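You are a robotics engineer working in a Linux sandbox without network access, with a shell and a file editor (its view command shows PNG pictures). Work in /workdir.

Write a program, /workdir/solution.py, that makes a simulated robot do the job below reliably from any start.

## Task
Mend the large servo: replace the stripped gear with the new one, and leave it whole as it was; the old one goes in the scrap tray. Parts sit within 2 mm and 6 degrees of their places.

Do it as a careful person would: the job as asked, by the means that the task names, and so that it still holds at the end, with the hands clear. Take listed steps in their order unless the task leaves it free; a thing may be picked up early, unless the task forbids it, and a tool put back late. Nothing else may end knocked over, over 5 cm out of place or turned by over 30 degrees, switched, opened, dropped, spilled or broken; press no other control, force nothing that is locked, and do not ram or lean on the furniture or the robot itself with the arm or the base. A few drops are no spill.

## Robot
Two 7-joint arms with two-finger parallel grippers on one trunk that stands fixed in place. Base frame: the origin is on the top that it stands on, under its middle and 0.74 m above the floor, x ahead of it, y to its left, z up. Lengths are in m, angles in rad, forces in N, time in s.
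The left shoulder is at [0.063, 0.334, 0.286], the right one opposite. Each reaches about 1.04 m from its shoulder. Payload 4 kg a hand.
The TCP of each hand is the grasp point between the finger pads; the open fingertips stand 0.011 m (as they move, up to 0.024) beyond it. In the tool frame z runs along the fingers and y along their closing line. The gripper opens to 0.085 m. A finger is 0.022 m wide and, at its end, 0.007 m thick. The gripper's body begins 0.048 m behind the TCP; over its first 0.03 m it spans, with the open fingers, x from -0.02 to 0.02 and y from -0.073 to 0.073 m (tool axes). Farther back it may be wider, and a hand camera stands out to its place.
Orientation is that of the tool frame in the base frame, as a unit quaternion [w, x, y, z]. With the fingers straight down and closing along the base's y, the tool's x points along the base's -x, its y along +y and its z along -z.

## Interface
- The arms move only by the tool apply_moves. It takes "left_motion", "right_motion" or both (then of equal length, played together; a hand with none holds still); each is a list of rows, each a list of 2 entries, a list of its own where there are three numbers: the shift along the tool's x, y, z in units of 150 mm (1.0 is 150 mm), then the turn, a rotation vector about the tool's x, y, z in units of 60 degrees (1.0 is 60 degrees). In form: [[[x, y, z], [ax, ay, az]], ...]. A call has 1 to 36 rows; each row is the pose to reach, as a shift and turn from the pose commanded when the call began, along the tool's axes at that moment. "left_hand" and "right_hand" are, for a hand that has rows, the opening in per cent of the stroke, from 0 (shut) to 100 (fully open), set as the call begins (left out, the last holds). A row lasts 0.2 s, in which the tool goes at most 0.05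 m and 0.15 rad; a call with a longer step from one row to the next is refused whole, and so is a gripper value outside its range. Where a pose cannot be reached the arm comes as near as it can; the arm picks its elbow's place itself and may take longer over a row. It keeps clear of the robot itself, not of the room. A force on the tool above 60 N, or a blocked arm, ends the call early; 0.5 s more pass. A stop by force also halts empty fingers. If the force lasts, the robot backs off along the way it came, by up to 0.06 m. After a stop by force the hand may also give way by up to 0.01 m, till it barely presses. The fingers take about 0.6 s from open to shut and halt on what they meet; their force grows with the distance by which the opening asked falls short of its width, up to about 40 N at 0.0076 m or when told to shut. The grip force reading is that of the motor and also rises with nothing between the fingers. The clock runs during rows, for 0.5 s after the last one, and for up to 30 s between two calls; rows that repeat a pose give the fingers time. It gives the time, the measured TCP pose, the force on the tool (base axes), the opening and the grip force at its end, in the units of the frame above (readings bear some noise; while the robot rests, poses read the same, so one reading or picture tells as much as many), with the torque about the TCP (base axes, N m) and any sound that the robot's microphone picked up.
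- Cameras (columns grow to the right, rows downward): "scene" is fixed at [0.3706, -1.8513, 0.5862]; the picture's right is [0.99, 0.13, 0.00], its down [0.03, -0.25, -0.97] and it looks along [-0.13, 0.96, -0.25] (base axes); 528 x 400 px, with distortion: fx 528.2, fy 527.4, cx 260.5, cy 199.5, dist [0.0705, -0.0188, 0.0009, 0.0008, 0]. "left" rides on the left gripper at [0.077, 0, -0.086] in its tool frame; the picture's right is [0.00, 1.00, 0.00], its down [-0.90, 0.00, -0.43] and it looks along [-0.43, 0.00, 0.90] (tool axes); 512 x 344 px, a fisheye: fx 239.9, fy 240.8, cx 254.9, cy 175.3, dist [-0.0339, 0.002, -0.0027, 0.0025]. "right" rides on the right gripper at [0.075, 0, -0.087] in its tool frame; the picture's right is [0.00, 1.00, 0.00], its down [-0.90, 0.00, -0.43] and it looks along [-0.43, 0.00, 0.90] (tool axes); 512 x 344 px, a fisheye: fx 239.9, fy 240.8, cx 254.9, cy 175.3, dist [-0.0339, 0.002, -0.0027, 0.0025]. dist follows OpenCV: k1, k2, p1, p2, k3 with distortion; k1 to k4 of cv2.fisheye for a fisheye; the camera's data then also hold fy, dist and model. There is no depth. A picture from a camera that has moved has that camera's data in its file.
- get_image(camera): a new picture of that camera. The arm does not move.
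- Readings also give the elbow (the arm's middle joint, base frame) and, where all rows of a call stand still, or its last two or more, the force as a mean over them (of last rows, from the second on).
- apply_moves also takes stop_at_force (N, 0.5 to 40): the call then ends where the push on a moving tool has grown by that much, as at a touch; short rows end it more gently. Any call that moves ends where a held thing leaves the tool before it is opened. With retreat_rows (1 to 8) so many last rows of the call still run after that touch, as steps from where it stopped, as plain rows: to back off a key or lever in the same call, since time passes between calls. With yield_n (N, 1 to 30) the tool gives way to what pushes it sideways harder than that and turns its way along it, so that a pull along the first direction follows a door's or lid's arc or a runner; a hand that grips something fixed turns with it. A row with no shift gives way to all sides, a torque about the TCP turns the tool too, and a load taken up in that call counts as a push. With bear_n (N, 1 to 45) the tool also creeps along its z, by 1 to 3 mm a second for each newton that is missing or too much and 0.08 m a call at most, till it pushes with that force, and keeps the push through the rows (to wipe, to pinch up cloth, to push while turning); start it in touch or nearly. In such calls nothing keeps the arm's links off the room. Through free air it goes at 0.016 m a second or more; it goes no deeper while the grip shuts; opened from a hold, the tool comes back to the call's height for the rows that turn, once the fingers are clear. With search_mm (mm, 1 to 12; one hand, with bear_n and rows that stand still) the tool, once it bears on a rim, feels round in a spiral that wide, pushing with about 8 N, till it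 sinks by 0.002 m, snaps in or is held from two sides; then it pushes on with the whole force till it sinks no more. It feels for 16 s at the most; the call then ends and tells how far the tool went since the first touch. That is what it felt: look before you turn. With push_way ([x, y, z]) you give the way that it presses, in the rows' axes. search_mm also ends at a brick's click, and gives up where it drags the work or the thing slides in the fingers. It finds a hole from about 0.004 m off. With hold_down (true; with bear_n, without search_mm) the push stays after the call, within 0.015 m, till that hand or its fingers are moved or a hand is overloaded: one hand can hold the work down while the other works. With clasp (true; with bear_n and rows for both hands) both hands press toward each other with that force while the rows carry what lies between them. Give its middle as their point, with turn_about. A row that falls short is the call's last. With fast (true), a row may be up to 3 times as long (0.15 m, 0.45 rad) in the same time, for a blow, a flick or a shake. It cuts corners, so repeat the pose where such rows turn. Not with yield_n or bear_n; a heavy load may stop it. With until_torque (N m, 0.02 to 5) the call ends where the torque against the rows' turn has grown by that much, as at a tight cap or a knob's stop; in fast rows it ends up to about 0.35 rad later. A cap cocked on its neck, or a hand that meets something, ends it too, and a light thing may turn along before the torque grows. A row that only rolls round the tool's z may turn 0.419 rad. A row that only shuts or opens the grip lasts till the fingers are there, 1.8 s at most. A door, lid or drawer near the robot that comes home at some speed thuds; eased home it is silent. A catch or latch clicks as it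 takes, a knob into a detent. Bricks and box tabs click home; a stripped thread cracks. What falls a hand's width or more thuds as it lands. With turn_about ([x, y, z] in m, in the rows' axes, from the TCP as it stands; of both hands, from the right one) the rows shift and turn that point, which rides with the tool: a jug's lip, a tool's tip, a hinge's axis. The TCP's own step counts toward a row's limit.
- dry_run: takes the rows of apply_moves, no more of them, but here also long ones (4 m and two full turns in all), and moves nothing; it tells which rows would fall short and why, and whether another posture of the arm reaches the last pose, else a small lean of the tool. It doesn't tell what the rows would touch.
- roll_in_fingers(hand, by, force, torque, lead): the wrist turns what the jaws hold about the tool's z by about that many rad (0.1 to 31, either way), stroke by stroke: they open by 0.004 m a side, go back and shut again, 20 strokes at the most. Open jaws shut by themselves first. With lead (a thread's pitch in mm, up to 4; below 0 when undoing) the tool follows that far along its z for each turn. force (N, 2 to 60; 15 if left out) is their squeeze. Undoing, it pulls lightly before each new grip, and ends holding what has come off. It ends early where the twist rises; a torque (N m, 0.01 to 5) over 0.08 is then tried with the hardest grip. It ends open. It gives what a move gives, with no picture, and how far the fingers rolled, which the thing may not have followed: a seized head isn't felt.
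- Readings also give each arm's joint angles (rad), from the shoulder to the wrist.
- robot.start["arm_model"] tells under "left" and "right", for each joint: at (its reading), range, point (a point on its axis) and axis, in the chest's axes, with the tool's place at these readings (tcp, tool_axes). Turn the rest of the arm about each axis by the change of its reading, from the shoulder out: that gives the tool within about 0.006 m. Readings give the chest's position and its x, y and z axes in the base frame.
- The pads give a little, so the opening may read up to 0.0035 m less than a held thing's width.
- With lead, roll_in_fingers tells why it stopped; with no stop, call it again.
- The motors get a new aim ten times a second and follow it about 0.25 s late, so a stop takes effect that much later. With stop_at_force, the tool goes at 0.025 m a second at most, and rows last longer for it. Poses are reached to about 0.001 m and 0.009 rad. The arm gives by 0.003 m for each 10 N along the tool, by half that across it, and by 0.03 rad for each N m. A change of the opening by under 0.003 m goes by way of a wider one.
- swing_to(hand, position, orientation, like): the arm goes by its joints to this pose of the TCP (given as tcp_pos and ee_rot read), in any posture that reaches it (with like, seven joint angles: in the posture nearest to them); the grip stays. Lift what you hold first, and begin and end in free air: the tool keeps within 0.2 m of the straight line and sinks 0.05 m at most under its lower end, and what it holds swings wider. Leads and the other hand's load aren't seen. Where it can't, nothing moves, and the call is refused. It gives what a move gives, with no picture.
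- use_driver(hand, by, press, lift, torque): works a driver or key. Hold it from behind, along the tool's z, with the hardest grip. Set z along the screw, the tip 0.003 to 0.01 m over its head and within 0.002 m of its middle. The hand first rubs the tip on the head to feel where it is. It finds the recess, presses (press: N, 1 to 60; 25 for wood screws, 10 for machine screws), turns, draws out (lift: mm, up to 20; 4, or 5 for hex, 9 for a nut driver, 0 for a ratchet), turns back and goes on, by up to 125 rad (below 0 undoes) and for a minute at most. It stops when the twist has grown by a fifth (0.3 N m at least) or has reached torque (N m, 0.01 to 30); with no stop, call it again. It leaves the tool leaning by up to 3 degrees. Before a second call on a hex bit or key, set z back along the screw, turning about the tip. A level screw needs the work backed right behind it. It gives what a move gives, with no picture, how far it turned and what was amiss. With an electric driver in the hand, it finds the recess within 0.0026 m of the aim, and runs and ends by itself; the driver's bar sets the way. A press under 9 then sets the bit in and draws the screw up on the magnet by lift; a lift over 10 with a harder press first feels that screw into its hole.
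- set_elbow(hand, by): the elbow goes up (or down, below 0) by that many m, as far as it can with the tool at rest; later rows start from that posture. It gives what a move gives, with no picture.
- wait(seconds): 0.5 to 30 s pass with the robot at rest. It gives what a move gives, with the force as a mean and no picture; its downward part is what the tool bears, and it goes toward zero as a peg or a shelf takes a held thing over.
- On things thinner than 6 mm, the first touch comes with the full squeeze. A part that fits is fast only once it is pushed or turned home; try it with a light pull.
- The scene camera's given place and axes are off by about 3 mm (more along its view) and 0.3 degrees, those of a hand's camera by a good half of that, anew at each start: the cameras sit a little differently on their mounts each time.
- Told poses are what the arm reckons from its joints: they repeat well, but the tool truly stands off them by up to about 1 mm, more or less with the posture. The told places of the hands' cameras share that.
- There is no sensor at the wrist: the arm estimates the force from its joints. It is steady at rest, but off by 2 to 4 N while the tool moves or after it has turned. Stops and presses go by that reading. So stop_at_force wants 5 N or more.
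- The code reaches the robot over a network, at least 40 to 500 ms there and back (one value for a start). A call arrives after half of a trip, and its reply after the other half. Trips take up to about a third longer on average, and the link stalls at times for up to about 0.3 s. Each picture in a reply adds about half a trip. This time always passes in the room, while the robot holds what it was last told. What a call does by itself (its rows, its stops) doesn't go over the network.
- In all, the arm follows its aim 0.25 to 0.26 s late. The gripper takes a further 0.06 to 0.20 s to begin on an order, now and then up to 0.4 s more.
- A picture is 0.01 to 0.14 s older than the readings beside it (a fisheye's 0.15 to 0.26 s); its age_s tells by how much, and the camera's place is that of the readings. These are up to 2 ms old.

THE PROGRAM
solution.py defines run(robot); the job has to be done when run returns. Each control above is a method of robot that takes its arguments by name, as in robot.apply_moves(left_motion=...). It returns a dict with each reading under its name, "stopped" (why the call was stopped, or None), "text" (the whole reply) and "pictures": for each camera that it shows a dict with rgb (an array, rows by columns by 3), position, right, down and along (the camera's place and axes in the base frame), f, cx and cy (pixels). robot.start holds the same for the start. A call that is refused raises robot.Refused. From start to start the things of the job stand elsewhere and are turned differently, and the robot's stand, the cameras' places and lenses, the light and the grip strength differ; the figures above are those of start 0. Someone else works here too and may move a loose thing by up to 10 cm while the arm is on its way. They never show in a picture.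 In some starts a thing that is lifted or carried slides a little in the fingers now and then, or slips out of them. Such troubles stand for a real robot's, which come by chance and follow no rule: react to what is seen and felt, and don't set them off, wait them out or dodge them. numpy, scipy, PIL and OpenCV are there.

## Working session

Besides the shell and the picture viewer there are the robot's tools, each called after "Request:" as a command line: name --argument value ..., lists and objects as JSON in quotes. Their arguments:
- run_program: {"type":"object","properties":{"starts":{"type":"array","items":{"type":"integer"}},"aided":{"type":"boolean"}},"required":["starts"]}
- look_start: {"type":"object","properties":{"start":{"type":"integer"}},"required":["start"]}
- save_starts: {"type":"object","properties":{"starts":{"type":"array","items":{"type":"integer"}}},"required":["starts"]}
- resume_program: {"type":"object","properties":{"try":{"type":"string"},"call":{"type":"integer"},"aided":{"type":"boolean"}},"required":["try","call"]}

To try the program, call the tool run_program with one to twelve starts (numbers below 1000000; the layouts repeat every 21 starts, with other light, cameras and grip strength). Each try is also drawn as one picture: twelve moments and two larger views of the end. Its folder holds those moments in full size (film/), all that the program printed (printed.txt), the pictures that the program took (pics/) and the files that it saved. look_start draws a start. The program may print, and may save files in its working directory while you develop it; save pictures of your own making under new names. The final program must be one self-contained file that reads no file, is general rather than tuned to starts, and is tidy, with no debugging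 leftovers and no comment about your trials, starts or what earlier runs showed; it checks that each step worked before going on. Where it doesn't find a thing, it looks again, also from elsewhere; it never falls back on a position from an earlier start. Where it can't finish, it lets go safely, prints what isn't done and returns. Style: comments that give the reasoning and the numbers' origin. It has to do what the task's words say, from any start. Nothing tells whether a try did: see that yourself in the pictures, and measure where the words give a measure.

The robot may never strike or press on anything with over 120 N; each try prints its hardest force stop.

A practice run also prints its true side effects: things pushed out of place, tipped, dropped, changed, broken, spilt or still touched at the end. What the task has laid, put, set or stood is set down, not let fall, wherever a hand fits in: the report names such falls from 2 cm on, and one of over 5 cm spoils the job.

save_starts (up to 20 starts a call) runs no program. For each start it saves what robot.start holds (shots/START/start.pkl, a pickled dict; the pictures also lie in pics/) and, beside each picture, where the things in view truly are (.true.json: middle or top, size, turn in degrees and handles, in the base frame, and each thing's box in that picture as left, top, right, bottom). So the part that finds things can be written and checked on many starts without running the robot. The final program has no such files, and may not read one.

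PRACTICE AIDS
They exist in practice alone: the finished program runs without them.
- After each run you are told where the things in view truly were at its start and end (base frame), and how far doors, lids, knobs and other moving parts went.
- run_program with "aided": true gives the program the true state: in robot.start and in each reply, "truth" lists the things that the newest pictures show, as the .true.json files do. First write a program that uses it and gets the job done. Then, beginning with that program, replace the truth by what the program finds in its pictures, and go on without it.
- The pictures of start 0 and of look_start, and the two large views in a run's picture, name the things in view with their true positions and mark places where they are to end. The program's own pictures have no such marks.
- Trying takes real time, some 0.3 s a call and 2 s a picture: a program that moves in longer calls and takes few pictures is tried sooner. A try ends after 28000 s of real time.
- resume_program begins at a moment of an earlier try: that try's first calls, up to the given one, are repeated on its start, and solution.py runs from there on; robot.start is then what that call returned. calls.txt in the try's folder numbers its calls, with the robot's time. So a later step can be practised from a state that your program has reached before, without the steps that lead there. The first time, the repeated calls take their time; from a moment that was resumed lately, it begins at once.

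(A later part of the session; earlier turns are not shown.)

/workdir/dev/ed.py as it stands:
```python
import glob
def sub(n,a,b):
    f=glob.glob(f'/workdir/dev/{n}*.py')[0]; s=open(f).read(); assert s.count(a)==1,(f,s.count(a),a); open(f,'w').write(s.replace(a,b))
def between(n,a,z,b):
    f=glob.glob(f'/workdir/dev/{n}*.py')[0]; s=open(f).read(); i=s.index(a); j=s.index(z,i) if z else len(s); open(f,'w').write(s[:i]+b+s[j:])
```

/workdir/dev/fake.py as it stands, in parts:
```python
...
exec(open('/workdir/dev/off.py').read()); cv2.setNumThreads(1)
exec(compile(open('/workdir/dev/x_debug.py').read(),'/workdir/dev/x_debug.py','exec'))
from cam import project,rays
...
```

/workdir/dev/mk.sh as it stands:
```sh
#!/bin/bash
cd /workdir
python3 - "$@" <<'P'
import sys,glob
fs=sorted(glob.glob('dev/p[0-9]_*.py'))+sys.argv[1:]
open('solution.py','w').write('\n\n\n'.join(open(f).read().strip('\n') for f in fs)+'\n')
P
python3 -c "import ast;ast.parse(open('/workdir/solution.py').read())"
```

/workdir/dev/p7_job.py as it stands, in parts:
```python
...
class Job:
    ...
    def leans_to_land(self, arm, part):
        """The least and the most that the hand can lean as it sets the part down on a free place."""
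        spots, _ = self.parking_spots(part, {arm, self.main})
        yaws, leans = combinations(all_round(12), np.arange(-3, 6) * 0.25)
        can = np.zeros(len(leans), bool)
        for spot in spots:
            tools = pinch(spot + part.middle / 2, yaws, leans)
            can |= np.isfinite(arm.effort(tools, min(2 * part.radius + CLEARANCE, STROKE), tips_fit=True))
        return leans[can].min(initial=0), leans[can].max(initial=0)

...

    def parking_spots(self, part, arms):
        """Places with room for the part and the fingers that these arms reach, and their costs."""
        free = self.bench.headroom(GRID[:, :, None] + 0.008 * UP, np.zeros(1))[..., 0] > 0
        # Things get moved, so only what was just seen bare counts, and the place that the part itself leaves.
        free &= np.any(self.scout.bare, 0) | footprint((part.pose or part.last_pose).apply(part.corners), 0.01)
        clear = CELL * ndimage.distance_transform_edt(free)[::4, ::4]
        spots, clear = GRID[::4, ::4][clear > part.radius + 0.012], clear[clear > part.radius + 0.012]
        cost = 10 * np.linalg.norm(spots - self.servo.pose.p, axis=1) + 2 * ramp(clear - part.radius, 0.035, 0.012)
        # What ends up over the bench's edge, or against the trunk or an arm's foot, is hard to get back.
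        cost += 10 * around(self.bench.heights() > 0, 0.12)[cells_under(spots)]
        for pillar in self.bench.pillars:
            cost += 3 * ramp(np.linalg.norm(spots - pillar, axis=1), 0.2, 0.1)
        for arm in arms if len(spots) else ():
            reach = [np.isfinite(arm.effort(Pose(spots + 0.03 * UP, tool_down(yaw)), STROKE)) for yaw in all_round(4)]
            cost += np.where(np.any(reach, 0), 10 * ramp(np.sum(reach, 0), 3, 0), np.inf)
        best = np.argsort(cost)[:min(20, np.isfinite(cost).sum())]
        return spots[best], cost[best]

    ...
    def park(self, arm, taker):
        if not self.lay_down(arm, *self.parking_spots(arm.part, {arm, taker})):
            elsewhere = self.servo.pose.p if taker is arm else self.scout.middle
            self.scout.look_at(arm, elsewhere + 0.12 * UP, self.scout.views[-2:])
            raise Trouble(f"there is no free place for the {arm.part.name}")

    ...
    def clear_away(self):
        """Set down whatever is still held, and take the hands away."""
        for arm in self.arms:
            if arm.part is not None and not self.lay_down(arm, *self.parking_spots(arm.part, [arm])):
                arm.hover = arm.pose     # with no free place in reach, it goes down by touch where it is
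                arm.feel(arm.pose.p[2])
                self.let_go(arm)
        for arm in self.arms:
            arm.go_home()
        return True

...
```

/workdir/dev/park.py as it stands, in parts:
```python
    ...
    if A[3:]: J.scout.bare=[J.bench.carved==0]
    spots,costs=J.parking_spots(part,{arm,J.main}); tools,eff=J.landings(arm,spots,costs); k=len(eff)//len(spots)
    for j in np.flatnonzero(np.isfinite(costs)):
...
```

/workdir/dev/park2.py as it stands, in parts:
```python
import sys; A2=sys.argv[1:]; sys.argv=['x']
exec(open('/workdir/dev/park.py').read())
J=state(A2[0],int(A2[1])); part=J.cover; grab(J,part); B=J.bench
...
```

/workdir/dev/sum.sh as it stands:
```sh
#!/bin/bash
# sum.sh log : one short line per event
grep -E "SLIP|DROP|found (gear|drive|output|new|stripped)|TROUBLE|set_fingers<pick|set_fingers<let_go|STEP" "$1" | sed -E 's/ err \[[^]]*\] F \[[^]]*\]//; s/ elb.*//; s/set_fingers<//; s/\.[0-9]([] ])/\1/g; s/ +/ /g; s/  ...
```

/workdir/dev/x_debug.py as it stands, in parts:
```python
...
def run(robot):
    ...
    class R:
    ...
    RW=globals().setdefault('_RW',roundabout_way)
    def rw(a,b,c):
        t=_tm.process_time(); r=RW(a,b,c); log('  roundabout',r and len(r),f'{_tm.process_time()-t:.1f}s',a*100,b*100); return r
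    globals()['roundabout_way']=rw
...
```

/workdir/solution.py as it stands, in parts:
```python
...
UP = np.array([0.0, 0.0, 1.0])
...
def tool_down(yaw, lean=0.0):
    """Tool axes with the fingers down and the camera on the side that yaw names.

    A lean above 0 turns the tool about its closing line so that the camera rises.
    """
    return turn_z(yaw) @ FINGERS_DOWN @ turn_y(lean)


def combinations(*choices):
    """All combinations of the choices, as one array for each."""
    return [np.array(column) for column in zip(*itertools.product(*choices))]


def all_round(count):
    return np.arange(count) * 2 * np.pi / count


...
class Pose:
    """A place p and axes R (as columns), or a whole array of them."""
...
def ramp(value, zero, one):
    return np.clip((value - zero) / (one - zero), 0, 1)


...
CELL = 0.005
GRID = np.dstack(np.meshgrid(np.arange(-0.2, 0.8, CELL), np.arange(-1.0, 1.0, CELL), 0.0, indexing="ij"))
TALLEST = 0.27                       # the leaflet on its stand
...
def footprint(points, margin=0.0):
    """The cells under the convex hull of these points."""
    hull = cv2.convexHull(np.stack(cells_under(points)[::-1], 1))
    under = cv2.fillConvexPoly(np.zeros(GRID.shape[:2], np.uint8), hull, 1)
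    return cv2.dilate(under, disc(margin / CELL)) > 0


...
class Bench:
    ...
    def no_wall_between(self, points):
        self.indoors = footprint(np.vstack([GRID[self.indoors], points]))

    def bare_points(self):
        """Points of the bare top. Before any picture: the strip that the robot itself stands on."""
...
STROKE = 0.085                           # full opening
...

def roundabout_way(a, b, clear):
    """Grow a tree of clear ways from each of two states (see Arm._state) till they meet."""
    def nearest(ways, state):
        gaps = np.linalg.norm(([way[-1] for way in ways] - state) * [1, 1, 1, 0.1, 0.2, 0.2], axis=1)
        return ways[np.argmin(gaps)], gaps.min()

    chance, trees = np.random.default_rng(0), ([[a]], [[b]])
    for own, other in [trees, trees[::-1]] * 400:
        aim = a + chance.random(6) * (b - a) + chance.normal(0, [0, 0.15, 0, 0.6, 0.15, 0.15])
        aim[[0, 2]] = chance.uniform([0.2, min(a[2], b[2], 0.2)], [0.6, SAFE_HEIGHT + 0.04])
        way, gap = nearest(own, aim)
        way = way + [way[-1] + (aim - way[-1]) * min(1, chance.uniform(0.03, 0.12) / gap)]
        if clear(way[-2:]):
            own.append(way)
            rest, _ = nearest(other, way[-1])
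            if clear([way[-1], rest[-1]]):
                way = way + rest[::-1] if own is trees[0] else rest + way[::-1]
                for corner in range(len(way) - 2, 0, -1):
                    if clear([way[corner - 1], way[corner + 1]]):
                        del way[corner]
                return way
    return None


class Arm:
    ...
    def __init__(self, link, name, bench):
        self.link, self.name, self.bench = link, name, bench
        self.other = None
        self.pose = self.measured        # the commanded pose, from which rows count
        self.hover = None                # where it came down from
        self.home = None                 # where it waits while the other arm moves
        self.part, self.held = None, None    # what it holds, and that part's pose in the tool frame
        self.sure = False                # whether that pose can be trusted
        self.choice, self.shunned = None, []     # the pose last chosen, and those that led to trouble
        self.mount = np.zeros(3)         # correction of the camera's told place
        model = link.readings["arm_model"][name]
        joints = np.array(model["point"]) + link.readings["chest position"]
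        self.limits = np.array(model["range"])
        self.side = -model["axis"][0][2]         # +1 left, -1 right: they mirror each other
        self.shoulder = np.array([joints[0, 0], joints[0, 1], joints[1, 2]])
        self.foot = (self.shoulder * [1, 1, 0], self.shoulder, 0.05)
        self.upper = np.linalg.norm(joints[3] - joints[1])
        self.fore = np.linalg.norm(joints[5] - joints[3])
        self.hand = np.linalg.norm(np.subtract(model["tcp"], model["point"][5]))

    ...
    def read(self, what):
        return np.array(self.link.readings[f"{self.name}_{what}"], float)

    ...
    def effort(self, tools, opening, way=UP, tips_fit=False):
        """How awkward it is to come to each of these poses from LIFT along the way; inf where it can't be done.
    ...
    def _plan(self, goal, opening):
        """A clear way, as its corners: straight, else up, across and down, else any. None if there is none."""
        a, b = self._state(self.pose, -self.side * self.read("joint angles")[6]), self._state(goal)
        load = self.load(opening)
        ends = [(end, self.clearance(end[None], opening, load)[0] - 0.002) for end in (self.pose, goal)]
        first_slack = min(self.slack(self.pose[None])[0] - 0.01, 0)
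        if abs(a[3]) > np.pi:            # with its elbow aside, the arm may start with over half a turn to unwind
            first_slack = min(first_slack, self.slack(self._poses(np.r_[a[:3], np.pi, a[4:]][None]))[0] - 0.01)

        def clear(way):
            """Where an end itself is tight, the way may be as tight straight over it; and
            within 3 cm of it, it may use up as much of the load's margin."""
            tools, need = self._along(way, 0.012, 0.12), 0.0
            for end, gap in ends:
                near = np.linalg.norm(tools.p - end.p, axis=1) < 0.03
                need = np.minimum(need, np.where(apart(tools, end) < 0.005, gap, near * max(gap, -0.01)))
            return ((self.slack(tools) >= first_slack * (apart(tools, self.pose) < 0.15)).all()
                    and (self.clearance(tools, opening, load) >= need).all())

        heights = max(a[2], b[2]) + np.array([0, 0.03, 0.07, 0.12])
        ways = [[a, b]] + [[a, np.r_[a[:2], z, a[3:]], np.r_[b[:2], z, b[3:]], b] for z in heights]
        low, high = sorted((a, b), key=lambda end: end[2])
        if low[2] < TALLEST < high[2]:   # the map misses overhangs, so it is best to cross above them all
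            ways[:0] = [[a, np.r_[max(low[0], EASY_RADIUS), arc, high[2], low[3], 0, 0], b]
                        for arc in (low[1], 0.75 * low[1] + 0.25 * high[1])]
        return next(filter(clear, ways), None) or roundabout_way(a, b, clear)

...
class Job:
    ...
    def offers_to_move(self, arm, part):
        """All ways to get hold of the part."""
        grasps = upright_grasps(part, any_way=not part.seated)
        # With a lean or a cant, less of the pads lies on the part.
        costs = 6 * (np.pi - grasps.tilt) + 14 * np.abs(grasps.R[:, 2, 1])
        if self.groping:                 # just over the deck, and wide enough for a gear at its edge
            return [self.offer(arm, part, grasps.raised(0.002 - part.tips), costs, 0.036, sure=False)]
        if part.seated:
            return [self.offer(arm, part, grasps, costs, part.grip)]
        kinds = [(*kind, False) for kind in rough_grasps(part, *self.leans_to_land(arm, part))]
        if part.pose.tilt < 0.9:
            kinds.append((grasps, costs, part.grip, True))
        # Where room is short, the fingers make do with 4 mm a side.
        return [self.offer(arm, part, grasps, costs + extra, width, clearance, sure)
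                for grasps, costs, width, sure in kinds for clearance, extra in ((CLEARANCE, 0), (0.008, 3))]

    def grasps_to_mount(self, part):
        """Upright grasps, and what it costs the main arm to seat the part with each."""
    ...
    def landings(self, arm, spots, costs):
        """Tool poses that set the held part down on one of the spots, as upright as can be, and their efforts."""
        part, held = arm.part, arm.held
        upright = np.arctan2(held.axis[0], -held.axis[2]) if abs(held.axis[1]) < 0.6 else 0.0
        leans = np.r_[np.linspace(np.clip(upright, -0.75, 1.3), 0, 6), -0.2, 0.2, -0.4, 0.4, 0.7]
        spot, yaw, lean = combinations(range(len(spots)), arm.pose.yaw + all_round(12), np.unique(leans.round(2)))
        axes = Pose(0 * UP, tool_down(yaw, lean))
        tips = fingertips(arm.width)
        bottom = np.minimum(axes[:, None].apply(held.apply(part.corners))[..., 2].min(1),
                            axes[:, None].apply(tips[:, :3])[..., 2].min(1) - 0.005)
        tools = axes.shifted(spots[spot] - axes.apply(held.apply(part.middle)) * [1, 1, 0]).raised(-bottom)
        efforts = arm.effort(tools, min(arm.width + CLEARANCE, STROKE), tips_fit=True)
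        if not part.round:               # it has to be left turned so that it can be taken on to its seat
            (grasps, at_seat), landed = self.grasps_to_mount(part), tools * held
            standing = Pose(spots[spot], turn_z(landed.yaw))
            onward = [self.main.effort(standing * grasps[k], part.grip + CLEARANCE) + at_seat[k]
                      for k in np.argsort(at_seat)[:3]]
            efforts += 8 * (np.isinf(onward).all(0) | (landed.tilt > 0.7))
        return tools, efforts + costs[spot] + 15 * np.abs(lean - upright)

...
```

```bash
cd /workdir && grep -n "parking_spots" dev/p7_job.py && python3 - <<'E'
exec(open('dev/ed.py').read())
sub('p7','''    def parking_spots(self, part, arms):
        """Places with room for the part and the fingers that these arms reach, and their costs."""
''','''    def parking_spots(self, part, putter, taker):
        """Places with room for the part and the fingers that these arms reach, and their costs."""
''')
sub('p7','''        for arm in arms if len(spots) else ():
            reach = [np.isfinite(arm.effort(Pose(spots + 0.03 * UP, tool_down(yaw)), STROKE)) for yaw in all_round(4)]
            cost += np.where(np.any(reach, 0), 10 * ramp(np.sum(reach, 0), 3, 0), np.inf)
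''','''        for arm in {putter, taker} if len(spots) else ():
            reach = [np.isfinite(arm.effort(Pose(spots + 0.03 * UP, tool_down(yaw)), STROKE)) for yaw in all_round(4)]
            cost += np.where(np.any(reach, 0) | (arm is not taker), 10 * ramp(np.sum(reach, 0), 3, 0), np.inf)
''')
sub('p7','self.parking_spots(part, {arm, self.main})','self.parking_spots(part, arm, self.main)')
sub('p7','self.parking_spots(arm.part, {arm, taker})','self.parking_spots(arm.part, arm, taker)')
sub('p7','self.parking_spots(arm.part, [arm])','self.parking_spots(arm.part, arm, arm)')
s=open('dev/park.py').read().replace("J.parking_spots(part,{arm,J.main})","J.parking_spots(part,arm,J.main)"); open('dev/park.py','w').write(s)
E
bash dev/mk.sh; awk 'length>120' solution.py; for v in 123 128 133 153; do python3 dev/park.py 042_start7000 $v cover | head -4 | sed 's/np.float64//g'; done; sleep 420; cat /tmp/rep_new.txt
```

```text
120:        spots, _ = self.parking_spots(part, {arm, self.main})
228:    def parking_spots(self, part, arms):
296:        if not self.lay_down(arm, *self.parking_spots(arm.part, {arm, taker})):
433:            if arm.part is not None and not self.lay_down(arm, *self.parking_spots(arm.part, [arm])):
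[((-0.5), (0.25)), ((-0.75), (1.0))]
held axis [-1.   -0.    0.02] w 0.06808780500807535 right
[ 220. -100.] cost 4.5 eff 30.9 tilt left 57
[ 160. -560.] cost 8.1 eff 35.0 tilt left 65
[((-0.75), (0.25)), ((-0.75), (1.0))]
held axis [-1.   -0.   -0.03] w 0.0680081679995572 right
[ 220. -520.] cost 5.5 eff 30.5 tilt left 54
[ 200. -540.] cost 5.7 eff 30.8 tilt left 54
[((-0.75), (0.25)), ((-0.75), (1.0))]
held axis [-1.   -0.    0.02] w 0.06829605059188405 right
[ 260. -480.] cost 5.3 eff 32.1 tilt left 65
[ 240. -500.] cost 5.3 eff 32.7 tilt left 68
[((-0.75), (0.25)), ((-0.75), (1.0))]
held axis [-0.31  0.06  0.95] w 0.06924846545445797 right
[ 240. -500.] cost 5.3 eff 49.6 tilt left 127
[ 260. -500.] cost 5.5 eff 49.8 tilt left 127
040/6999 v37 gear cov 5.2s m 0.98 MISSED tilt 36
040/6999 v91 new gear 2.2s m 0.77 err [ 3. -1.  1.] tilt 90-69
040/7011 v41 gear cov 5.0s m 0.98 MISSED tilt 44
042/6997 v41 stripped 2.6s m 0.71 err [-4.  2.  1.] tilt 90-4
042/6998 v27 gear cov 4.8s m 0.99 MISSED tilt 48
042/6999 v29 gear cov 4.3s m 0.96 MISSED tilt 46
042/6999 v36 gear cov 4.6s m 0.97 MISSED tilt 44
042/7003 v61 new gear 3.1s m 0.90 false ACCEPTED
042/7003 v75 new gear 2.9s m 0.63 false ACCEPTED
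042/7006 v52 new gear 2.5s m 0.89 err [ 0. -0. -2.] tilt 122+22
042/7012 v80 new gear 3.1s m 0.75 err [-5.  1.  1.] tilt 90-9
236 cases 11 bad; false matches ['0.63', '0.67', '0.67', '0.69', '0.90'] true ['0.70', '0.71', '0.72', '0.73', '0.75', '0.77']
```

```bash
cd /workdir && python3 - <<'E'
exec(open('dev/ed.py').read())
sub('p7','''        leans = np.r_[np.linspace(np.clip(upright, -0.75, 1.3), 0, 6), -0.2, 0.2, -0.4, 0.4, 0.7]
        spot, yaw, lean = combinations(range(len(spots)), arm.pose.yaw + all_round(12), np.unique(leans.round(2)))
''','''        leans = np.r_[np.linspace(np.clip(upright, -0.9, 1.3), 0, 7), -0.2, 0.2, -0.4, 0.4, 0.7]
        yaws = arm.pose.yaw + all_round(12 if abs(upright) < 0.4 else 24)      # a low wrist fits in few directions
        spot, yaw, lean = combinations(range(len(spots)), yaws, np.unique(leans.round(2)))
''')
E
bash dev/mk.sh; awk 'length>120' solution.py; for v in 123 128 133 153; do python3 dev/park.py 042_start7000 $v cover | sed 's/np.float64//g' | awk 'NR<=2{print;next}{print $(NF-3),$0 | "sort -n | head -3"}'; done; cat /tmp/rep_old.txt
```

```text
[((-0.5), (0.25)), ((-0.75), (1.0))]
held axis [-1.   -0.    0.02] w 0.06808780500807535 right
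30.9 [ 220. -100.] cost 4.5 eff 30.9 tilt left 57
33.6 [ 160. -560.] cost 8.1 eff 33.6 tilt left 57
[((-0.75), (0.25)), ((-0.75), (1.0))]
held axis [-1.   -0.   -0.03] w 0.0680081679995572 right
20.7 [ 220. -520.] cost 5.5 eff 20.7 tilt left 37
29.6 [ 180. -560.] cost 6.2 eff 29.6 tilt left 45
30.4 [ 180. -580.] cost 7.1 eff 30.4 tilt left 45
[((-0.75), (0.25)), ((-0.75), (1.0))]
held axis [-1.   -0.    0.02] w 0.06829605059188405 right
20.6 [ 260. -480.] cost 5.3 eff 20.6 tilt left 39
20.8 [ 280. -480.] cost 5.9 eff 20.8 tilt left 39
21.2 [ 220. -520.] cost 5.5 eff 21.2 tilt left 39
[((-0.75), (0.25)), ((-0.75), (1.0))]
held axis [-0.31  0.06  0.95] w 0.06924846545445797 right
47.0 [ 240. -500.] cost 5.3 eff 47.0 tilt left 110
47.2 [ 260. -480.] cost 5.7 eff 47.2 tilt left 110
47.9 [ 240. -520.] cost 5.5 eff 47.9 tilt left 110
```

```bash
cd /workdir; for i in $(seq 50); do [ -s /tmp/rep_old.txt ] && break; sleep 10; done; cat /tmp/rep_old.txt
```

```text
040/6999 v73 new gear 2.1s m 0.85 err [-0. -1. -2.] tilt 90+15
040/6999 v91 new gear 2.3s m 0.77 err [ 3. -1.  1.] tilt 90-68
040/7004 v65 stripped 2.1s m 0.55 MISSED tilt 122
040/7009 v57 stripped 2.6s m 0.79 false ACCEPTED
042/7003 v49 stripped 3.0s m 0.60 MISSED tilt 0
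042/7003 v52 stripped 2.0s m 0.86 false ACCEPTED
042/7003 v61 new gear 2.9s m 0.82 false ACCEPTED
042/7006 v52 new gear 2.8s m 0.89 err [ 0. -0. -2.] tilt 122+22
042/7012 v80 new gear 3.0s m 0.75 err [-5.  1.  1.] tilt 90-9
122 cases 9 bad; false matches ['0.67', '0.69', '0.79', '0.82', '0.86'] true ['0.55', '0.60', '0.64', '0.68', '0.72', '0.75']
```

```bash
cd /workdir && time timeout 570 python3 dev/fake.py slip 7 28 49 70 12 33 54 18 39 2 23 0 21 6 2>&1 | grep -E "^.*\([0-9]+\) " | sed -E 's/slip (drive|gear|output|stripped|new) //g; s/the [a-z ]* slipped out of the fingers\.//g' | cut -c1-260
```

```text
7(7) OK 309s cpu 17 pics 32 carries 8 Done 
28(7) OK 316s cpu 19 pics 40 carries 9 gear 90  Done 
49(7) OK 341s cpu 24 pics 42 carries 10 gear 90  Done 
70(7) OK 325s cpu 19 pics 40 carries 9 gear 90  Done 
12(12) OK 415s cpu 45 pics 54 carries 12 wheel 90  Done 
33(12) OK 366s cpu 33 pics 48 carries 11 wheel 90  Done 
54(12) OK 302s cpu 20 pics 39 carries 9 Done 
18(18) OK 351s cpu 34 pics 43 carries 11 gear 90  Done 
39(18) OK 392s cpu 42 pics 49 carries 12 wheel 180  Done 
2(2) OK 280s cpu 12 pics 34 carries 8 Done 
23(2) OK 481s cpu 42 pics 67 carries 8 gear 90  !! WALL right [-0.2 -0.1  0.2] !! WALL right [-0.2 -0.1  0.1] !! WALL right [-0.3 -0.   0.1] !! WALL r
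0(0) OK 533s cpu 63 pics 72 carries 14 gear 90  the output gear is no longer where it was. Done 
21(0) OK 454s cpu 41 pics 54 carries 12 gear 90  the fingers shut to 19.3 mm, which isn't the new gear. Done 
6(6) OK 413s cpu 36 pics 49 carries 11 cover 177  Done 
real	3m57.829s
user	7m23.210s
sys	0m3.533s
```

```bash
cd /workdir && grep -n "WALL" dev/fake.py | cut -c1-330; sed -n 20,30p dev/fake.py | cut -c1-250; grep -nE "WALL|SLIP|found|TROUBLE|STEP" /tmp/fake/23/log.txt | cut -c1-140 | awk '!/WALL/ || ++n%6==1'
```

```text
89:            if (c[:,0]+sp[:,3]).max()>.7 or (c[:,1]+sp[:,3]).max()>.475: print('!! WALL',n,T.p)
    def __init__(s,n,mode):
        s.rng=np.random.default_rng(n); n%=21; s.mode=mode
        s.start=load(f'/workdir/shots/{n}/start.pkl'); s.st=dict(s.start); s.t=0; L=layout(n); T={t['name']:t for t in L}
        s.A={k:Arm(Link(s),k,None) for k in('left','right')}; s.w={k:STROKE for k in s.A}; s.hold={k:None for k in s.A}; s.err={k:s.rng.normal(0,.002,3) for k in s.A}
        s.parts=make_parts(); s.servo=make_servo(); s.tray=make_tray(); c=T['gear cover']
        s.servo.pose=Pose(c['centre'][:2]+[0],turn_z(np.radians(c['yaw']))); s.tray.pose=tpose(T['scrap tray'],0)
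        for p in s.parts[:4]: p.pose=s.servo.pose*p.seat
        g=T['new gear']; d=np.array(g['centre'])-(T['gear holder']['centre'] if n==12 else s.servo.pose.p); az=np.arctan2(d[1],d[0]) if n==12 else np.pi
        R=turn_z(az)@turn_y(np.radians(g['tilt'])); s.parts[4].pose=Pose(g['centre']-R[:,2]*.008,R)
        s.other=[]
        for t in L:
1:[0 0s] STEP find_servo cpu 0
29:[26 47s] STEP measure_servo cpu 2
39:[37 60s] STEP find_loose_things cpu 3
55:[55 81s] found new gear [266. 554.   0.] yaw 0.0 tilt 0.0 TRUE [0.266, 0.554, 0.0] z  yaw 180 tilt 0
56:[55 81s] STEP lay_ready drive wheel cpu 8
69:[69 104s] STEP lay_ready gear cover cpu 8
82:[83 127s] STEP lay_ready output gear cpu 9
94:[96 147s] STEP scrap stripped gear cpu 9
101:[104 156s] !! SLIP stripped gear [ 92.8 597.9  16.1] 90.00000000004732
102:[105 158s] TROUBLE the stripped gear slipped out of the fingers | ['']
248:[258 371s] TROUBLE the stripped gear is nowhere to be seen | ['']
249:[258 371s] STEP mount new gear cpu 39
266:[273 397s] STEP mount output gear cpu 40
282:[287 417s] STEP mount gear cover cpu 41
298:[301 438s] STEP mount drive wheel cpu 41
314:[315 459s] STEP make_fast cpu 41
319:[319 466s] STEP g cpu 41
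325:[324 473s] STEP scrap stripped gear cpu 42
331:[330 479s] STEP clear_away cpu 42
```

```bash
cd /workdir && sed -n '38,46p;86,89p' dev/fake.py | cut -c1-300; python3 dev/fake.py slip 23 | cut -c1-420; grep -E " r .*\[-[12]" /tmp/fake/23/log.txt | cut -c1-100 | head -8
```

```text
    def get_image(s,camera):
        P=dict(s.start['pictures'][camera]); T0=Arm(Link(s),camera,None).pose; T=s.A[camera].pose; D=T*T0.inverse()
        if camera not in s.ray: s.ray[camera]=rays(P,np.dstack(np.meshgrid(np.arange(512),np.arange(344)))).astype(np.float32)
        P['position']=D.apply(P['position'])
        for k in('right','down','along'): P[k]=D.R@P[k]
        Q=dict(P,position=P['position']+T.R@s.err[camera]); d=s.ray[camera]@D.R.T
        X=s.servo.pose.inverse().apply(Q['position']+d*(-Q['position'][2]/np.minimum(d[...,2:],-1e-3)))
        im=np.where(((X[...,0]<.7)&(X[...,0]>-1.6)&(X[...,1]>-.243)&(X[...,1]<.47))[...,None],np.uint8([93,118,96]),np.uint8([90,70,50]))
        items=list(s.other)+[(t.pose.apply(p),COL[t.name] if t is not s.servo or i<3 else (30,30,30)) for t in(*s.parts,s.servo,s.tray) for i,p in enumerate(t.pieces[:5])]
            if np.linalg.norm(T.p-last.p)>.0501 or np.linalg.norm(turn_of(T.R@last.R.T))>.1501: raise s.Refused('step')
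            last=A.pose=T
            sp=hand_spheres(s.w[n]); c=s.servo.pose.inverse().apply(T.apply(sp[:,:3]))
            if (c[:,0]+sp[:,3]).max()>.7 or (c[:,1]+sp[:,3]).max()>.475: print('!! WALL',n,T.p)
23(2) OK 481s cpu 44 pics 67 carries 8 slip stripped gear 90 the stripped gear slipped out of the fingers. !! WALL right [-0.2 -0.1  0.2] !! WALL right [-0.2 -0.1  0.1] !! WALL right [-0.3 -0.   0.1] !! WALL r
[168 244s]     r travel<look_at<look_round 11 [-114.5 -113.   189.5] yaw -163.3 tilt 162.8 err [0. 0
[169 247s]     r travel<look_at<look_round 14 [-260.6  -15.    95. ] yaw 120.0 tilt 180.0 err [0. 0.
[172 250s]     r travel<look_at<look_round 11 [-218.5  -38.5   95. ] yaw 37.5 tilt 180.0 err [0. 0. 
[173 252s]     r travel<look_at<look_round 7 [-200.  -50.   95.] yaw -0.0 tilt 180.0 err [0. 0. 0.] 
```

```bash
cd /workdir && python3 - <<'E'
exec(open('dev/ed.py').read())
sub('p4','np.arange(-0.2, 0.8, CELL)','np.arange(-0.3, 0.8, CELL)')
sub('p4','''        self.indoors = footprint(np.vstack([GRID[self.indoors], points]))
''','''        self.indoors = footprint(np.vstack([GRID[self.indoors], points]))
        self.indoors[[0, -1]] = self.indoors[:, [0, -1]] = False     # the map's rim stands for all beyond it
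''')
E
bash dev/mk.sh; awk 'length>120' solution.py; time timeout 570 python3 dev/fake.py slip $(seq 21 41) 2>&1 | grep -E "^.*\([0-9]+\) " | sed -E 's/slip (drive|gear|output|stripped|new) //g; s/the [a-z ]* slipped out of the fingers\.//g' | cut -c1-200
```

```text
21(0) OK 454s cpu 37 pics 54 carries 12 gear 90  the fingers shut to 19.3 mm, which isn't the new gear. Done 
22(1) OK 401s cpu 28 pics 47 carries 10 gear 113  Done 
23(2) FAIL 233s cpu 278 pics 37 carries 4 gear 90  the left arm finds no way out. the left arm finds no way out. the left arm finds no way out. the left  || : putting the stripped gear in the tray (th
24(3) OK 352s cpu 25 pics 44 carries 11 gear 90  Done 
25(4) OK 355s cpu 23 pics 47 carries 10 gear 90  Done 
26(5) OK 306s cpu 10 pics 33 carries 8 Done 
27(6) OK 485s cpu 45 pics 50 carries 16 cover 90  Done 
28(7) OK 316s cpu 18 pics 40 carries 9 gear 90  Done 
29(8) OK 521s cpu 50 pics 82 carries 8 gear 90  Done 
30(9) OK 295s cpu 21 pics 41 carries 9 wheel 90  Done 
31(10) OK 329s cpu 24 pics 41 carries 9 cover 90  Done 
32(11) OK 508s cpu 58 pics 62 carries 14 cover 90  Done 
33(12) OK 366s cpu 29 pics 48 carries 11 wheel 90  Done 
34(13) OK 310s cpu 26 pics 41 carries 9 wheel 49  Done 
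35(14) OK 330s cpu 20 pics 40 carries 9 gear 90  Done 
36(15) OK 303s cpu 13 pics 34 carries 8 Done 
37(16) OK 296s cpu 12 pics 32 carries 8 Done 
38(17) OK 372s cpu 29 pics 44 carries 11 cover 90  Done 
39(18) OK 392s cpu 32 pics 49 carries 12 wheel 180  Done 
40(19) OK 373s cpu 33 pics 48 carries 11 cover 177  Done 
41(20) OK 270s cpu 11 pics 32 carries 8 Done 
real	7m2.032s
user	13m38.563s
sys	0m5.331s
```

```bash
cd /workdir && awk '/SLIP/{f=1} f' /tmp/fake/23/log.txt | sed -e 's/ err .* w / w /' | cut -c1-190 | awk '/no way out/{n++} n<1' | tail -16; grep -m3 "go_home" /tmp/fake/23/log.txt | cut -c1-110; bash dev/sum.sh /tmp/fake/27/log.txt 110 | sed -n 1,40p
```

```text
[166 229s]     l travel<look_at<look_round 11 [-168.3  -29.2  175. ] yaw 171.4 tilt 164.7 w 85.0 elb 0 q 0.30 0.00 0.26 0.62 0.85
[167 233s]     l travel<look_at<look_round 15 [-205.   -69.    92.4] yaw -90.0 tilt 165.7 w 85.0 elb 0 q 0.57 0.00 0.34 0.49 -0.98
[168 233s]   look 36 left
[168 233s]   best_fit stripped gear [-302.5 -118.2   15.3] yaw 155.4 tilt 103.4 match 0.09 TRUE [0.093, 0.598, 0.016] z  yaw 125 tilt 90
[169 233s]   roundabout None 1.6s [ 47.9 -77.6   9.2  68.8 -25.    0. ] [58.1 49.  15.5 73.2  0.  -0. ]
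[170 233s]   roundabout None 1.6s [ 47.9 -77.6   9.2  68.8 -25.    0. ] [ 56.2  53.   15.5 114.5   0.   -0. ]
[171 233s]   roundabout None 1.6s [ 47.9 -77.6   9.2  68.8 -25.    0. ] [ 57.1  52.8  15.5 -41.8   0.   -0. ]
[172 233s]   roundabout None 1.6s [ 47.9 -77.6   9.2  68.8 -25.    0. ] [ 57.3  48.6  15.5 231.4   0.   -0. ]
[173 233s]   roundabout None 2.0s [ 47.9 -77.6   9.2  68.8 -25.    0. ] [ 60.7  51.8  15.2 269.5  21.7 -12.5]
[174 233s]   roundabout None 1.8s [ 47.9 -77.6   9.2  68.8 -25.    0. ] [28.2 46.2  9.5 81.2  0.  -0. ]
[175 233s]   roundabout None 1.7s [ 47.9 -77.6   9.2  68.8 -25.    0. ] [ 28.2  46.2   9.5 185.9   0.   -0. ]
[176 233s]   roundabout None 1.6s [ 47.9 -77.6   9.2  68.8 -25.    0. ] [ 28.2  46.2   9.5 -23.5   0.   -0. ]
[177 233s]   roundabout None 1.6s [ 47.9 -77.6   9.2  68.8 -25.    0. ] [  28.2   46.2    9.5 -128.2    0.    -0. ]
[178 233s]   roundabout None 1.7s [ 47.9 -77.6   9.2  68.8 -25.    0. ] [24.4 39.7  9.5 99.1  0.  -0. ]
[178 233s]   roundabout None 2.1s [ 47.9 -77.6   9.2  68.8 -25.    0. ] [36.  47.1 32.   0.   0.  -0. ]
[178 233s]   cross None left [-205.   -69.    92.4] [153.1 677.7 320. ]
[9 19s]     r travel<go_home<travel 14 [ 153.1 -677.7  320. ] yaw -75.0 tilt 180.0 err [-0.  0.  0.] F [0. 0. 
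[13 24s]     l travel<go_home<travel 11 [410.5 411.6 320. ] yaw 13.1 tilt 180.0 err [-0.  0.  0.] F [0. 0. 0.]
[14 28s]     l travel<go_home<travel 12 [153.1 677.7 320. ] yaw 75.0 tilt 180.0 err [0. 0. 0.] F [0. 0. 0.] w 
[0 0s] STEP find_servo cpu 0
[22 36s] STEP measure_servo cpu 2
[35 57s] STEP find_loose_things cpu 3
[54 80s] found new gear [ 95. -154. 0.] yaw -0 tilt 0 TRUE [0.095, -0.154, 0] z yaw 180 tilt 0
[54 80s] STEP lay_ready drive wheel cpu 8
[60 85s] l pick<take 3 [ 123 -214. 107. ] yaw 15 tilt 180 w 28.0
[67 99s] l let_go<lay_down 3 [ 220. -180. 29.] yaw 15 tilt 180 w 38.0
[68 101s] STEP lay_ready gear cover cpu 8
[75 111s] l pick<take 3 [ 123 -214 82] yaw -89 tilt 159 w 36.1
[82 125s] l let_go<lay_down 3 [ 259 -265. 33] yaw -89 tilt 159 w 46.1
[83 127s] STEP lay_ready output gear cpu 9
[89 135s] l pick<take 3 [ 123 -214. 94] yaw 15 tilt 180 w 8.0
[95 146s] l let_go<lay_down 3 [ 180. -120. 42] yaw 15 tilt 180 w 18.0
[96 148s] STEP scrap stripped gear cpu 10
[102 155s] l pick<take 3 [ 123 -231 85] yaw 75 tilt 170 w 10.5
[109 167s] l let_go<lay_down 3 [136 -8 37] yaw 15 tilt 169 w 20.5
[117 177s] STEP mount new gear cpu 10
[124 186s] l pick<mount 3 [ 95 -155 33] yaw -45 tilt 170 w 10.5
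[132 202s] l let_go<mount 3 [ 123 -231 85] yaw 75 tilt 170 w 20.5
[133 203s] STEP mount output gear cpu 11
[139 210s] l pick<mount 3 [ 179 -120 42] yaw 15 tilt 180 w 8.0
[146 223s] l let_go<mount 3 [ 123 -214. 94] yaw 15 tilt 180 w 18.0
[147 224s] STEP mount gear cover cpu 12
[153 233s] l pick<mount 3 [ 259 -265 33] yaw -90 tilt 159 w 36.1
[153 233s] !! SLIP gear cover [ 259 -272 34. ] 89.99999999994321
[154 234s] TROUBLE the gear cover slipped out of the fingers
[169 250s] found gear cover [ 259 -272 34. ] yaw 65 tilt 90 TRUE [0.26, -0.272, 0.034] z yaw 148 tilt 90
[175 258s] l pick<take 3 [ 246 -260 54. ] yaw -41 tilt 145 w 36.0
[184 277s] l let_go<lay_down 3 [ 263 -242. 28] yaw 78 tilt 137 w 46.0
[200 298s] found gear cover [ 260. -260. 0.] yaw -101 tilt 0 TRUE [0.26, -0.26, 0] z yaw -101 tilt 0
[206 304s] l pick<take 3 [ 259 -259 30. ] yaw -101 tilt 180 w 36.0
[212 315s] l let_go<lay_down 3 [ 260. -260. 30.] yaw -131 tilt 180 w 46.0
[219 322s] l pick<take 3 [ 259 -259 30. ] yaw -131 tilt 180 w 36.0
[225 334s] l let_go<lay_down 3 [ 240. -260. 30.] yaw -41 tilt 180 w 46.0
[232 341s] l pick<take 3 [ 239 -260 30. ] yaw -41 tilt 180 w 36.0
[238 353s] l let_go<lay_down 3 [ 260. -280. 30.] yaw 48 tilt 180 w 46.0
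[245 360s] l pick<take 3 [ 260 -280 30. ] yaw 48 tilt 180 w 36.0
[251 370s] l let_go<lay_down 3 [ 260. -280. 30.] yaw 48 tilt 180 w 46.0
[258 377s] l pick<take 3 [ 260 -280 30. ] yaw 48 tilt 180 w 36.0
[264 387s] l let_go<lay_down 3 [ 260. -260. 30.] yaw 48 tilt 180 w 46.0
```

```bash
cd /workdir && bash dev/sum.sh /tmp/fake/32/log.txt 100 | awk '/SLIP/{f=1} f' | head -20; python3 - <<'E'
exec(open('dev/ed.py').read())
sub('p5','def roundabout_way(a, b, clear):','def roundabout_way(a, b, clear, trail):')
sub('p5','''([[a]], [[b]])
''','''([[a]], [[b]])
    for corner in trail[::-1]:           # the way that the arm came by leads out of any nook
        if clear([trees[0][-1][-1], corner]):
            trees[0].append(trees[0][-1] + [corner])
''')
sub('p5','or roundabout_way(a, b, clear)','or roundabout_way(a, b, clear, self.trail)')
sub('p5','''        self.home = None                 #''','''        self.trail = []                  # the corners of its last ways
        self.home = None                 #''')
sub('p5','''        self.hover = None
        poses = list(''','''        self.hover, self.trail = None, self.trail[-20:] + way[:-1]
        poses = list(''')
sub('p7','''        kinds = [(*kind, False)''','''        if not part.round:               # held the same way round as for its seat, it can be left ready for that
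            mounts, at_seat = self.grasps_to_mount(part)
            costs += 5 * (grasps.R[:, 0, 0] * mounts.R[np.argmin(at_seat), 0, 0] < 0)
        kinds = [(*kind, False)''')
s=open('dev/x_debug.py').read().replace("def rw(a,b,c):","def rw(a,b,*c):").replace("r=RW(a,b,c)","r=RW(a,b,*c)"); open('dev/x_debug.py','w').write(s)
E
bash dev/mk.sh; awk 'length>120' solution.py; time timeout 570 python3 dev/fake.py slip 23 27 32 48 69 57 78 42 2>&1 | grep -E "^.*\([0-9]+\) " | sed -E 's/slip (drive|gear|output|stripped|new) //g; s/the [a-z ]* slipped out of the fingers\.//g' | cut -c1-200
```

```text
[172 248s] !! SLIP gear cover [ 21 138. 18. ] 90.00000000004214
[173 250s] TROUBLE the gear cover slipped out of the fingers
[190 272s] found gear cover [ 22. 138 18] yaw -5 tilt 90 TRUE [0.022, 0.138, 0.018] z yaw 175 tilt 9
[198 284s] r pick<take 3 [ 22 149 36] yaw 84 tilt 180 w 68.1
[205 298s] r let_go<lay_down 3 [208 181 35] yaw -5 tilt 139 w 78.1
[220 314s] found gear cover [231 179. 18] yaw -94 tilt 90 TRUE [0.208, 0.181, 0.018] z yaw 85 tilt 9
[226 320s] r pick<take 3 [216 180 38] yaw 175 tilt 154 w 68.0
[233 335s] r let_go<lay_down 3 [242 216 28] yaw 10 tilt 137 w 78.0
[248 352s] found gear cover [260 220 25] yaw -80 tilt 176 TRUE [0.26, 0.221, 0.025] z yaw -80 tilt 1
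[254 358s] r pick<take 3 [254 219. 34] yaw -170 tilt 145 w 68.8
[261 373s] r let_go<lay_down 3 [261 291 22] yaw 24 tilt 118 w 78.8
[276 390s] found gear cover [269 295. 18] yaw 117 tilt 90 TRUE [0.27, 0.295, 0.018] z yaw 118 tilt 9
[283 400s] r pick<take 3 [281 301 37] yaw 28 tilt 171 w 68.0
[289 412s] r let_go<lay_down 3 [284 291 25. ] yaw 27 tilt 118 w 78.0
[304 430s] found gear cover [300 300 0. ] yaw 118 tilt 0 TRUE [0.3, 0.3, 0] z yaw 118 tilt 0
[312 443s] r pick<mount 3 [300 300 31. ] yaw -62 tilt 180 w 36.0
[320 459s] r let_go<mount 3 [177. 30 80. ] yaw 89 tilt 180 w 46.0
[321 461s] STEP mount drive wheel cpu 57
[327 467s] r pick<mount 3 [259 -40 29. ] yaw 89 tilt 180 w 28.0
[334 479s] r let_go<mount 3 [177. 14 107. ] yaw 119 tilt 180 w 38.0
23(2) OK 566s cpu 40 pics 73 carries 8 gear 90  Done 
27(6) OK 396s cpu 28 pics 45 carries 11 cover 90  Done 
32(11) OK 509s cpu 52 pics 62 carries 14 cover 90  Done 
48(6) OK 359s cpu 19 pics 44 carries 10 gear 45  Done 
69(6) OK 360s cpu 23 pics 44 carries 10 cover 90  Done 
57(15) OK 413s cpu 26 pics 49 carries 11 gear 90  Done 
78(15) OK 349s cpu 15 pics 39 carries 9 gear 125  Done 
42(0) OK 363s cpu 16 pics 39 carries 9 Done 
real	1m55.642s
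user	3m37.723s
sys	0m2.004s
```

```bash
cd /workdir && ls && ls keep dev && bash dev/mk.sh && wc solution.py && mkdir -p keep/v11_src && cp solution.py keep/v11.py && cp dev/p*_*.py keep/v11_src/ && ls keep/v11_src
```

```text
dev
keep
lay.py
pics
runs
shots
solution.py
start0
dev:
cam.py
chk_1012_end.png
chk_1021_film.png
chk_1021_touch.png
chk_2112.png
chk_2134.png
chk_6308.png
chk_6308b.png
chk_6316.png
chk_6321.png
chk_map.png
chk_misc.png
chk_train.png
cov.py
cov4.py
cover.py
cover2.py
cover3.py
e1.py
e2.py
e3.py
e4.py
e5.py
ed.py
evalgear.py
fake.py
feas.py
final.py
fk.py
hem.py
ins.py
jit.py
jit2.py
lg.sh
lib0.py
mapchk.py
mapchk2.py
mk.sh
mont.py
off.py
p1_geom.py
p2_parts.py
p3_vision.py
p4_bench.py
p5_motion.py
p6_scout.py
p7_job.py
park.py
park2.py
pl.py
plate.py
plate2.py
pm.py
probe.py
replay.py
ring.py
ring2.py
shade.py
starts.py
sum.sh
tent.py
tight.py
train.py
vv.py
x_debug.py
x_drop.py
x_flip.py
x_survey.py
x_t.py
x_tight.py
x_yaw.py

keep:
v1.py
v10.py
v10_src
v2.py
v3.py
v4.py
v5.py
v5_src
v6.py
v7.py
v7_src
v8.py
v8_src
v9.py
v9_src
  1895  12379 100084 solution.py
p1_geom.py
p2_parts.py
p3_vision.py
p4_bench.py
p5_motion.py
p6_scout.py
p7_job.py
```

```bash
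cd /workdir && time timeout 560 python3 dev/fake.py $(seq 0 20) 2>&1 | tail -30
```

```text
0(0) OK 344s cpu 16 pics 39 carries 9 Done 
1(1) OK 274s cpu 10 pics 32 carries 8 Done 
2(2) OK 280s cpu 9 pics 34 carries 8 Done 
3(3) OK 312s cpu 12 pics 34 carries 9 Done 
4(4) OK 272s cpu 9 pics 32 carries 8 Done 
5(5) OK 308s cpu 10 pics 32 carries 8 Done 
6(6) OK 295s cpu 11 pics 34 carries 8 Done 
7(7) OK 344s cpu 11 pics 32 carries 8 Done 
8(8) OK 268s cpu 9 pics 32 carries 8 Done 
9(9) OK 262s cpu 9 pics 32 carries 8 Done 
10(10) OK 261s cpu 10 pics 33 carries 8 Done 
11(11) OK 308s cpu 18 pics 37 carries 9 Done 
12(12) OK 320s cpu 18 pics 39 carries 9 Done 
13(13) OK 263s cpu 12 pics 33 carries 8 Done 
14(14) OK 274s cpu 10 pics 32 carries 8 Done 
15(15) OK 303s cpu 10 pics 34 carries 8 Done 
16(16) OK 293s cpu 10 pics 32 carries 8 Done 
17(17) OK 276s cpu 13 pics 33 carries 9 Done 
18(18) OK 289s cpu 13 pics 33 carries 9 Done 
19(19) OK 269s cpu 9 pics 32 carries 8 Done 
20(20) OK 279s cpu 9 pics 33 carries 8 Done 
real	2m1.274s
user	3m54.045s
sys	0m4.756s
```

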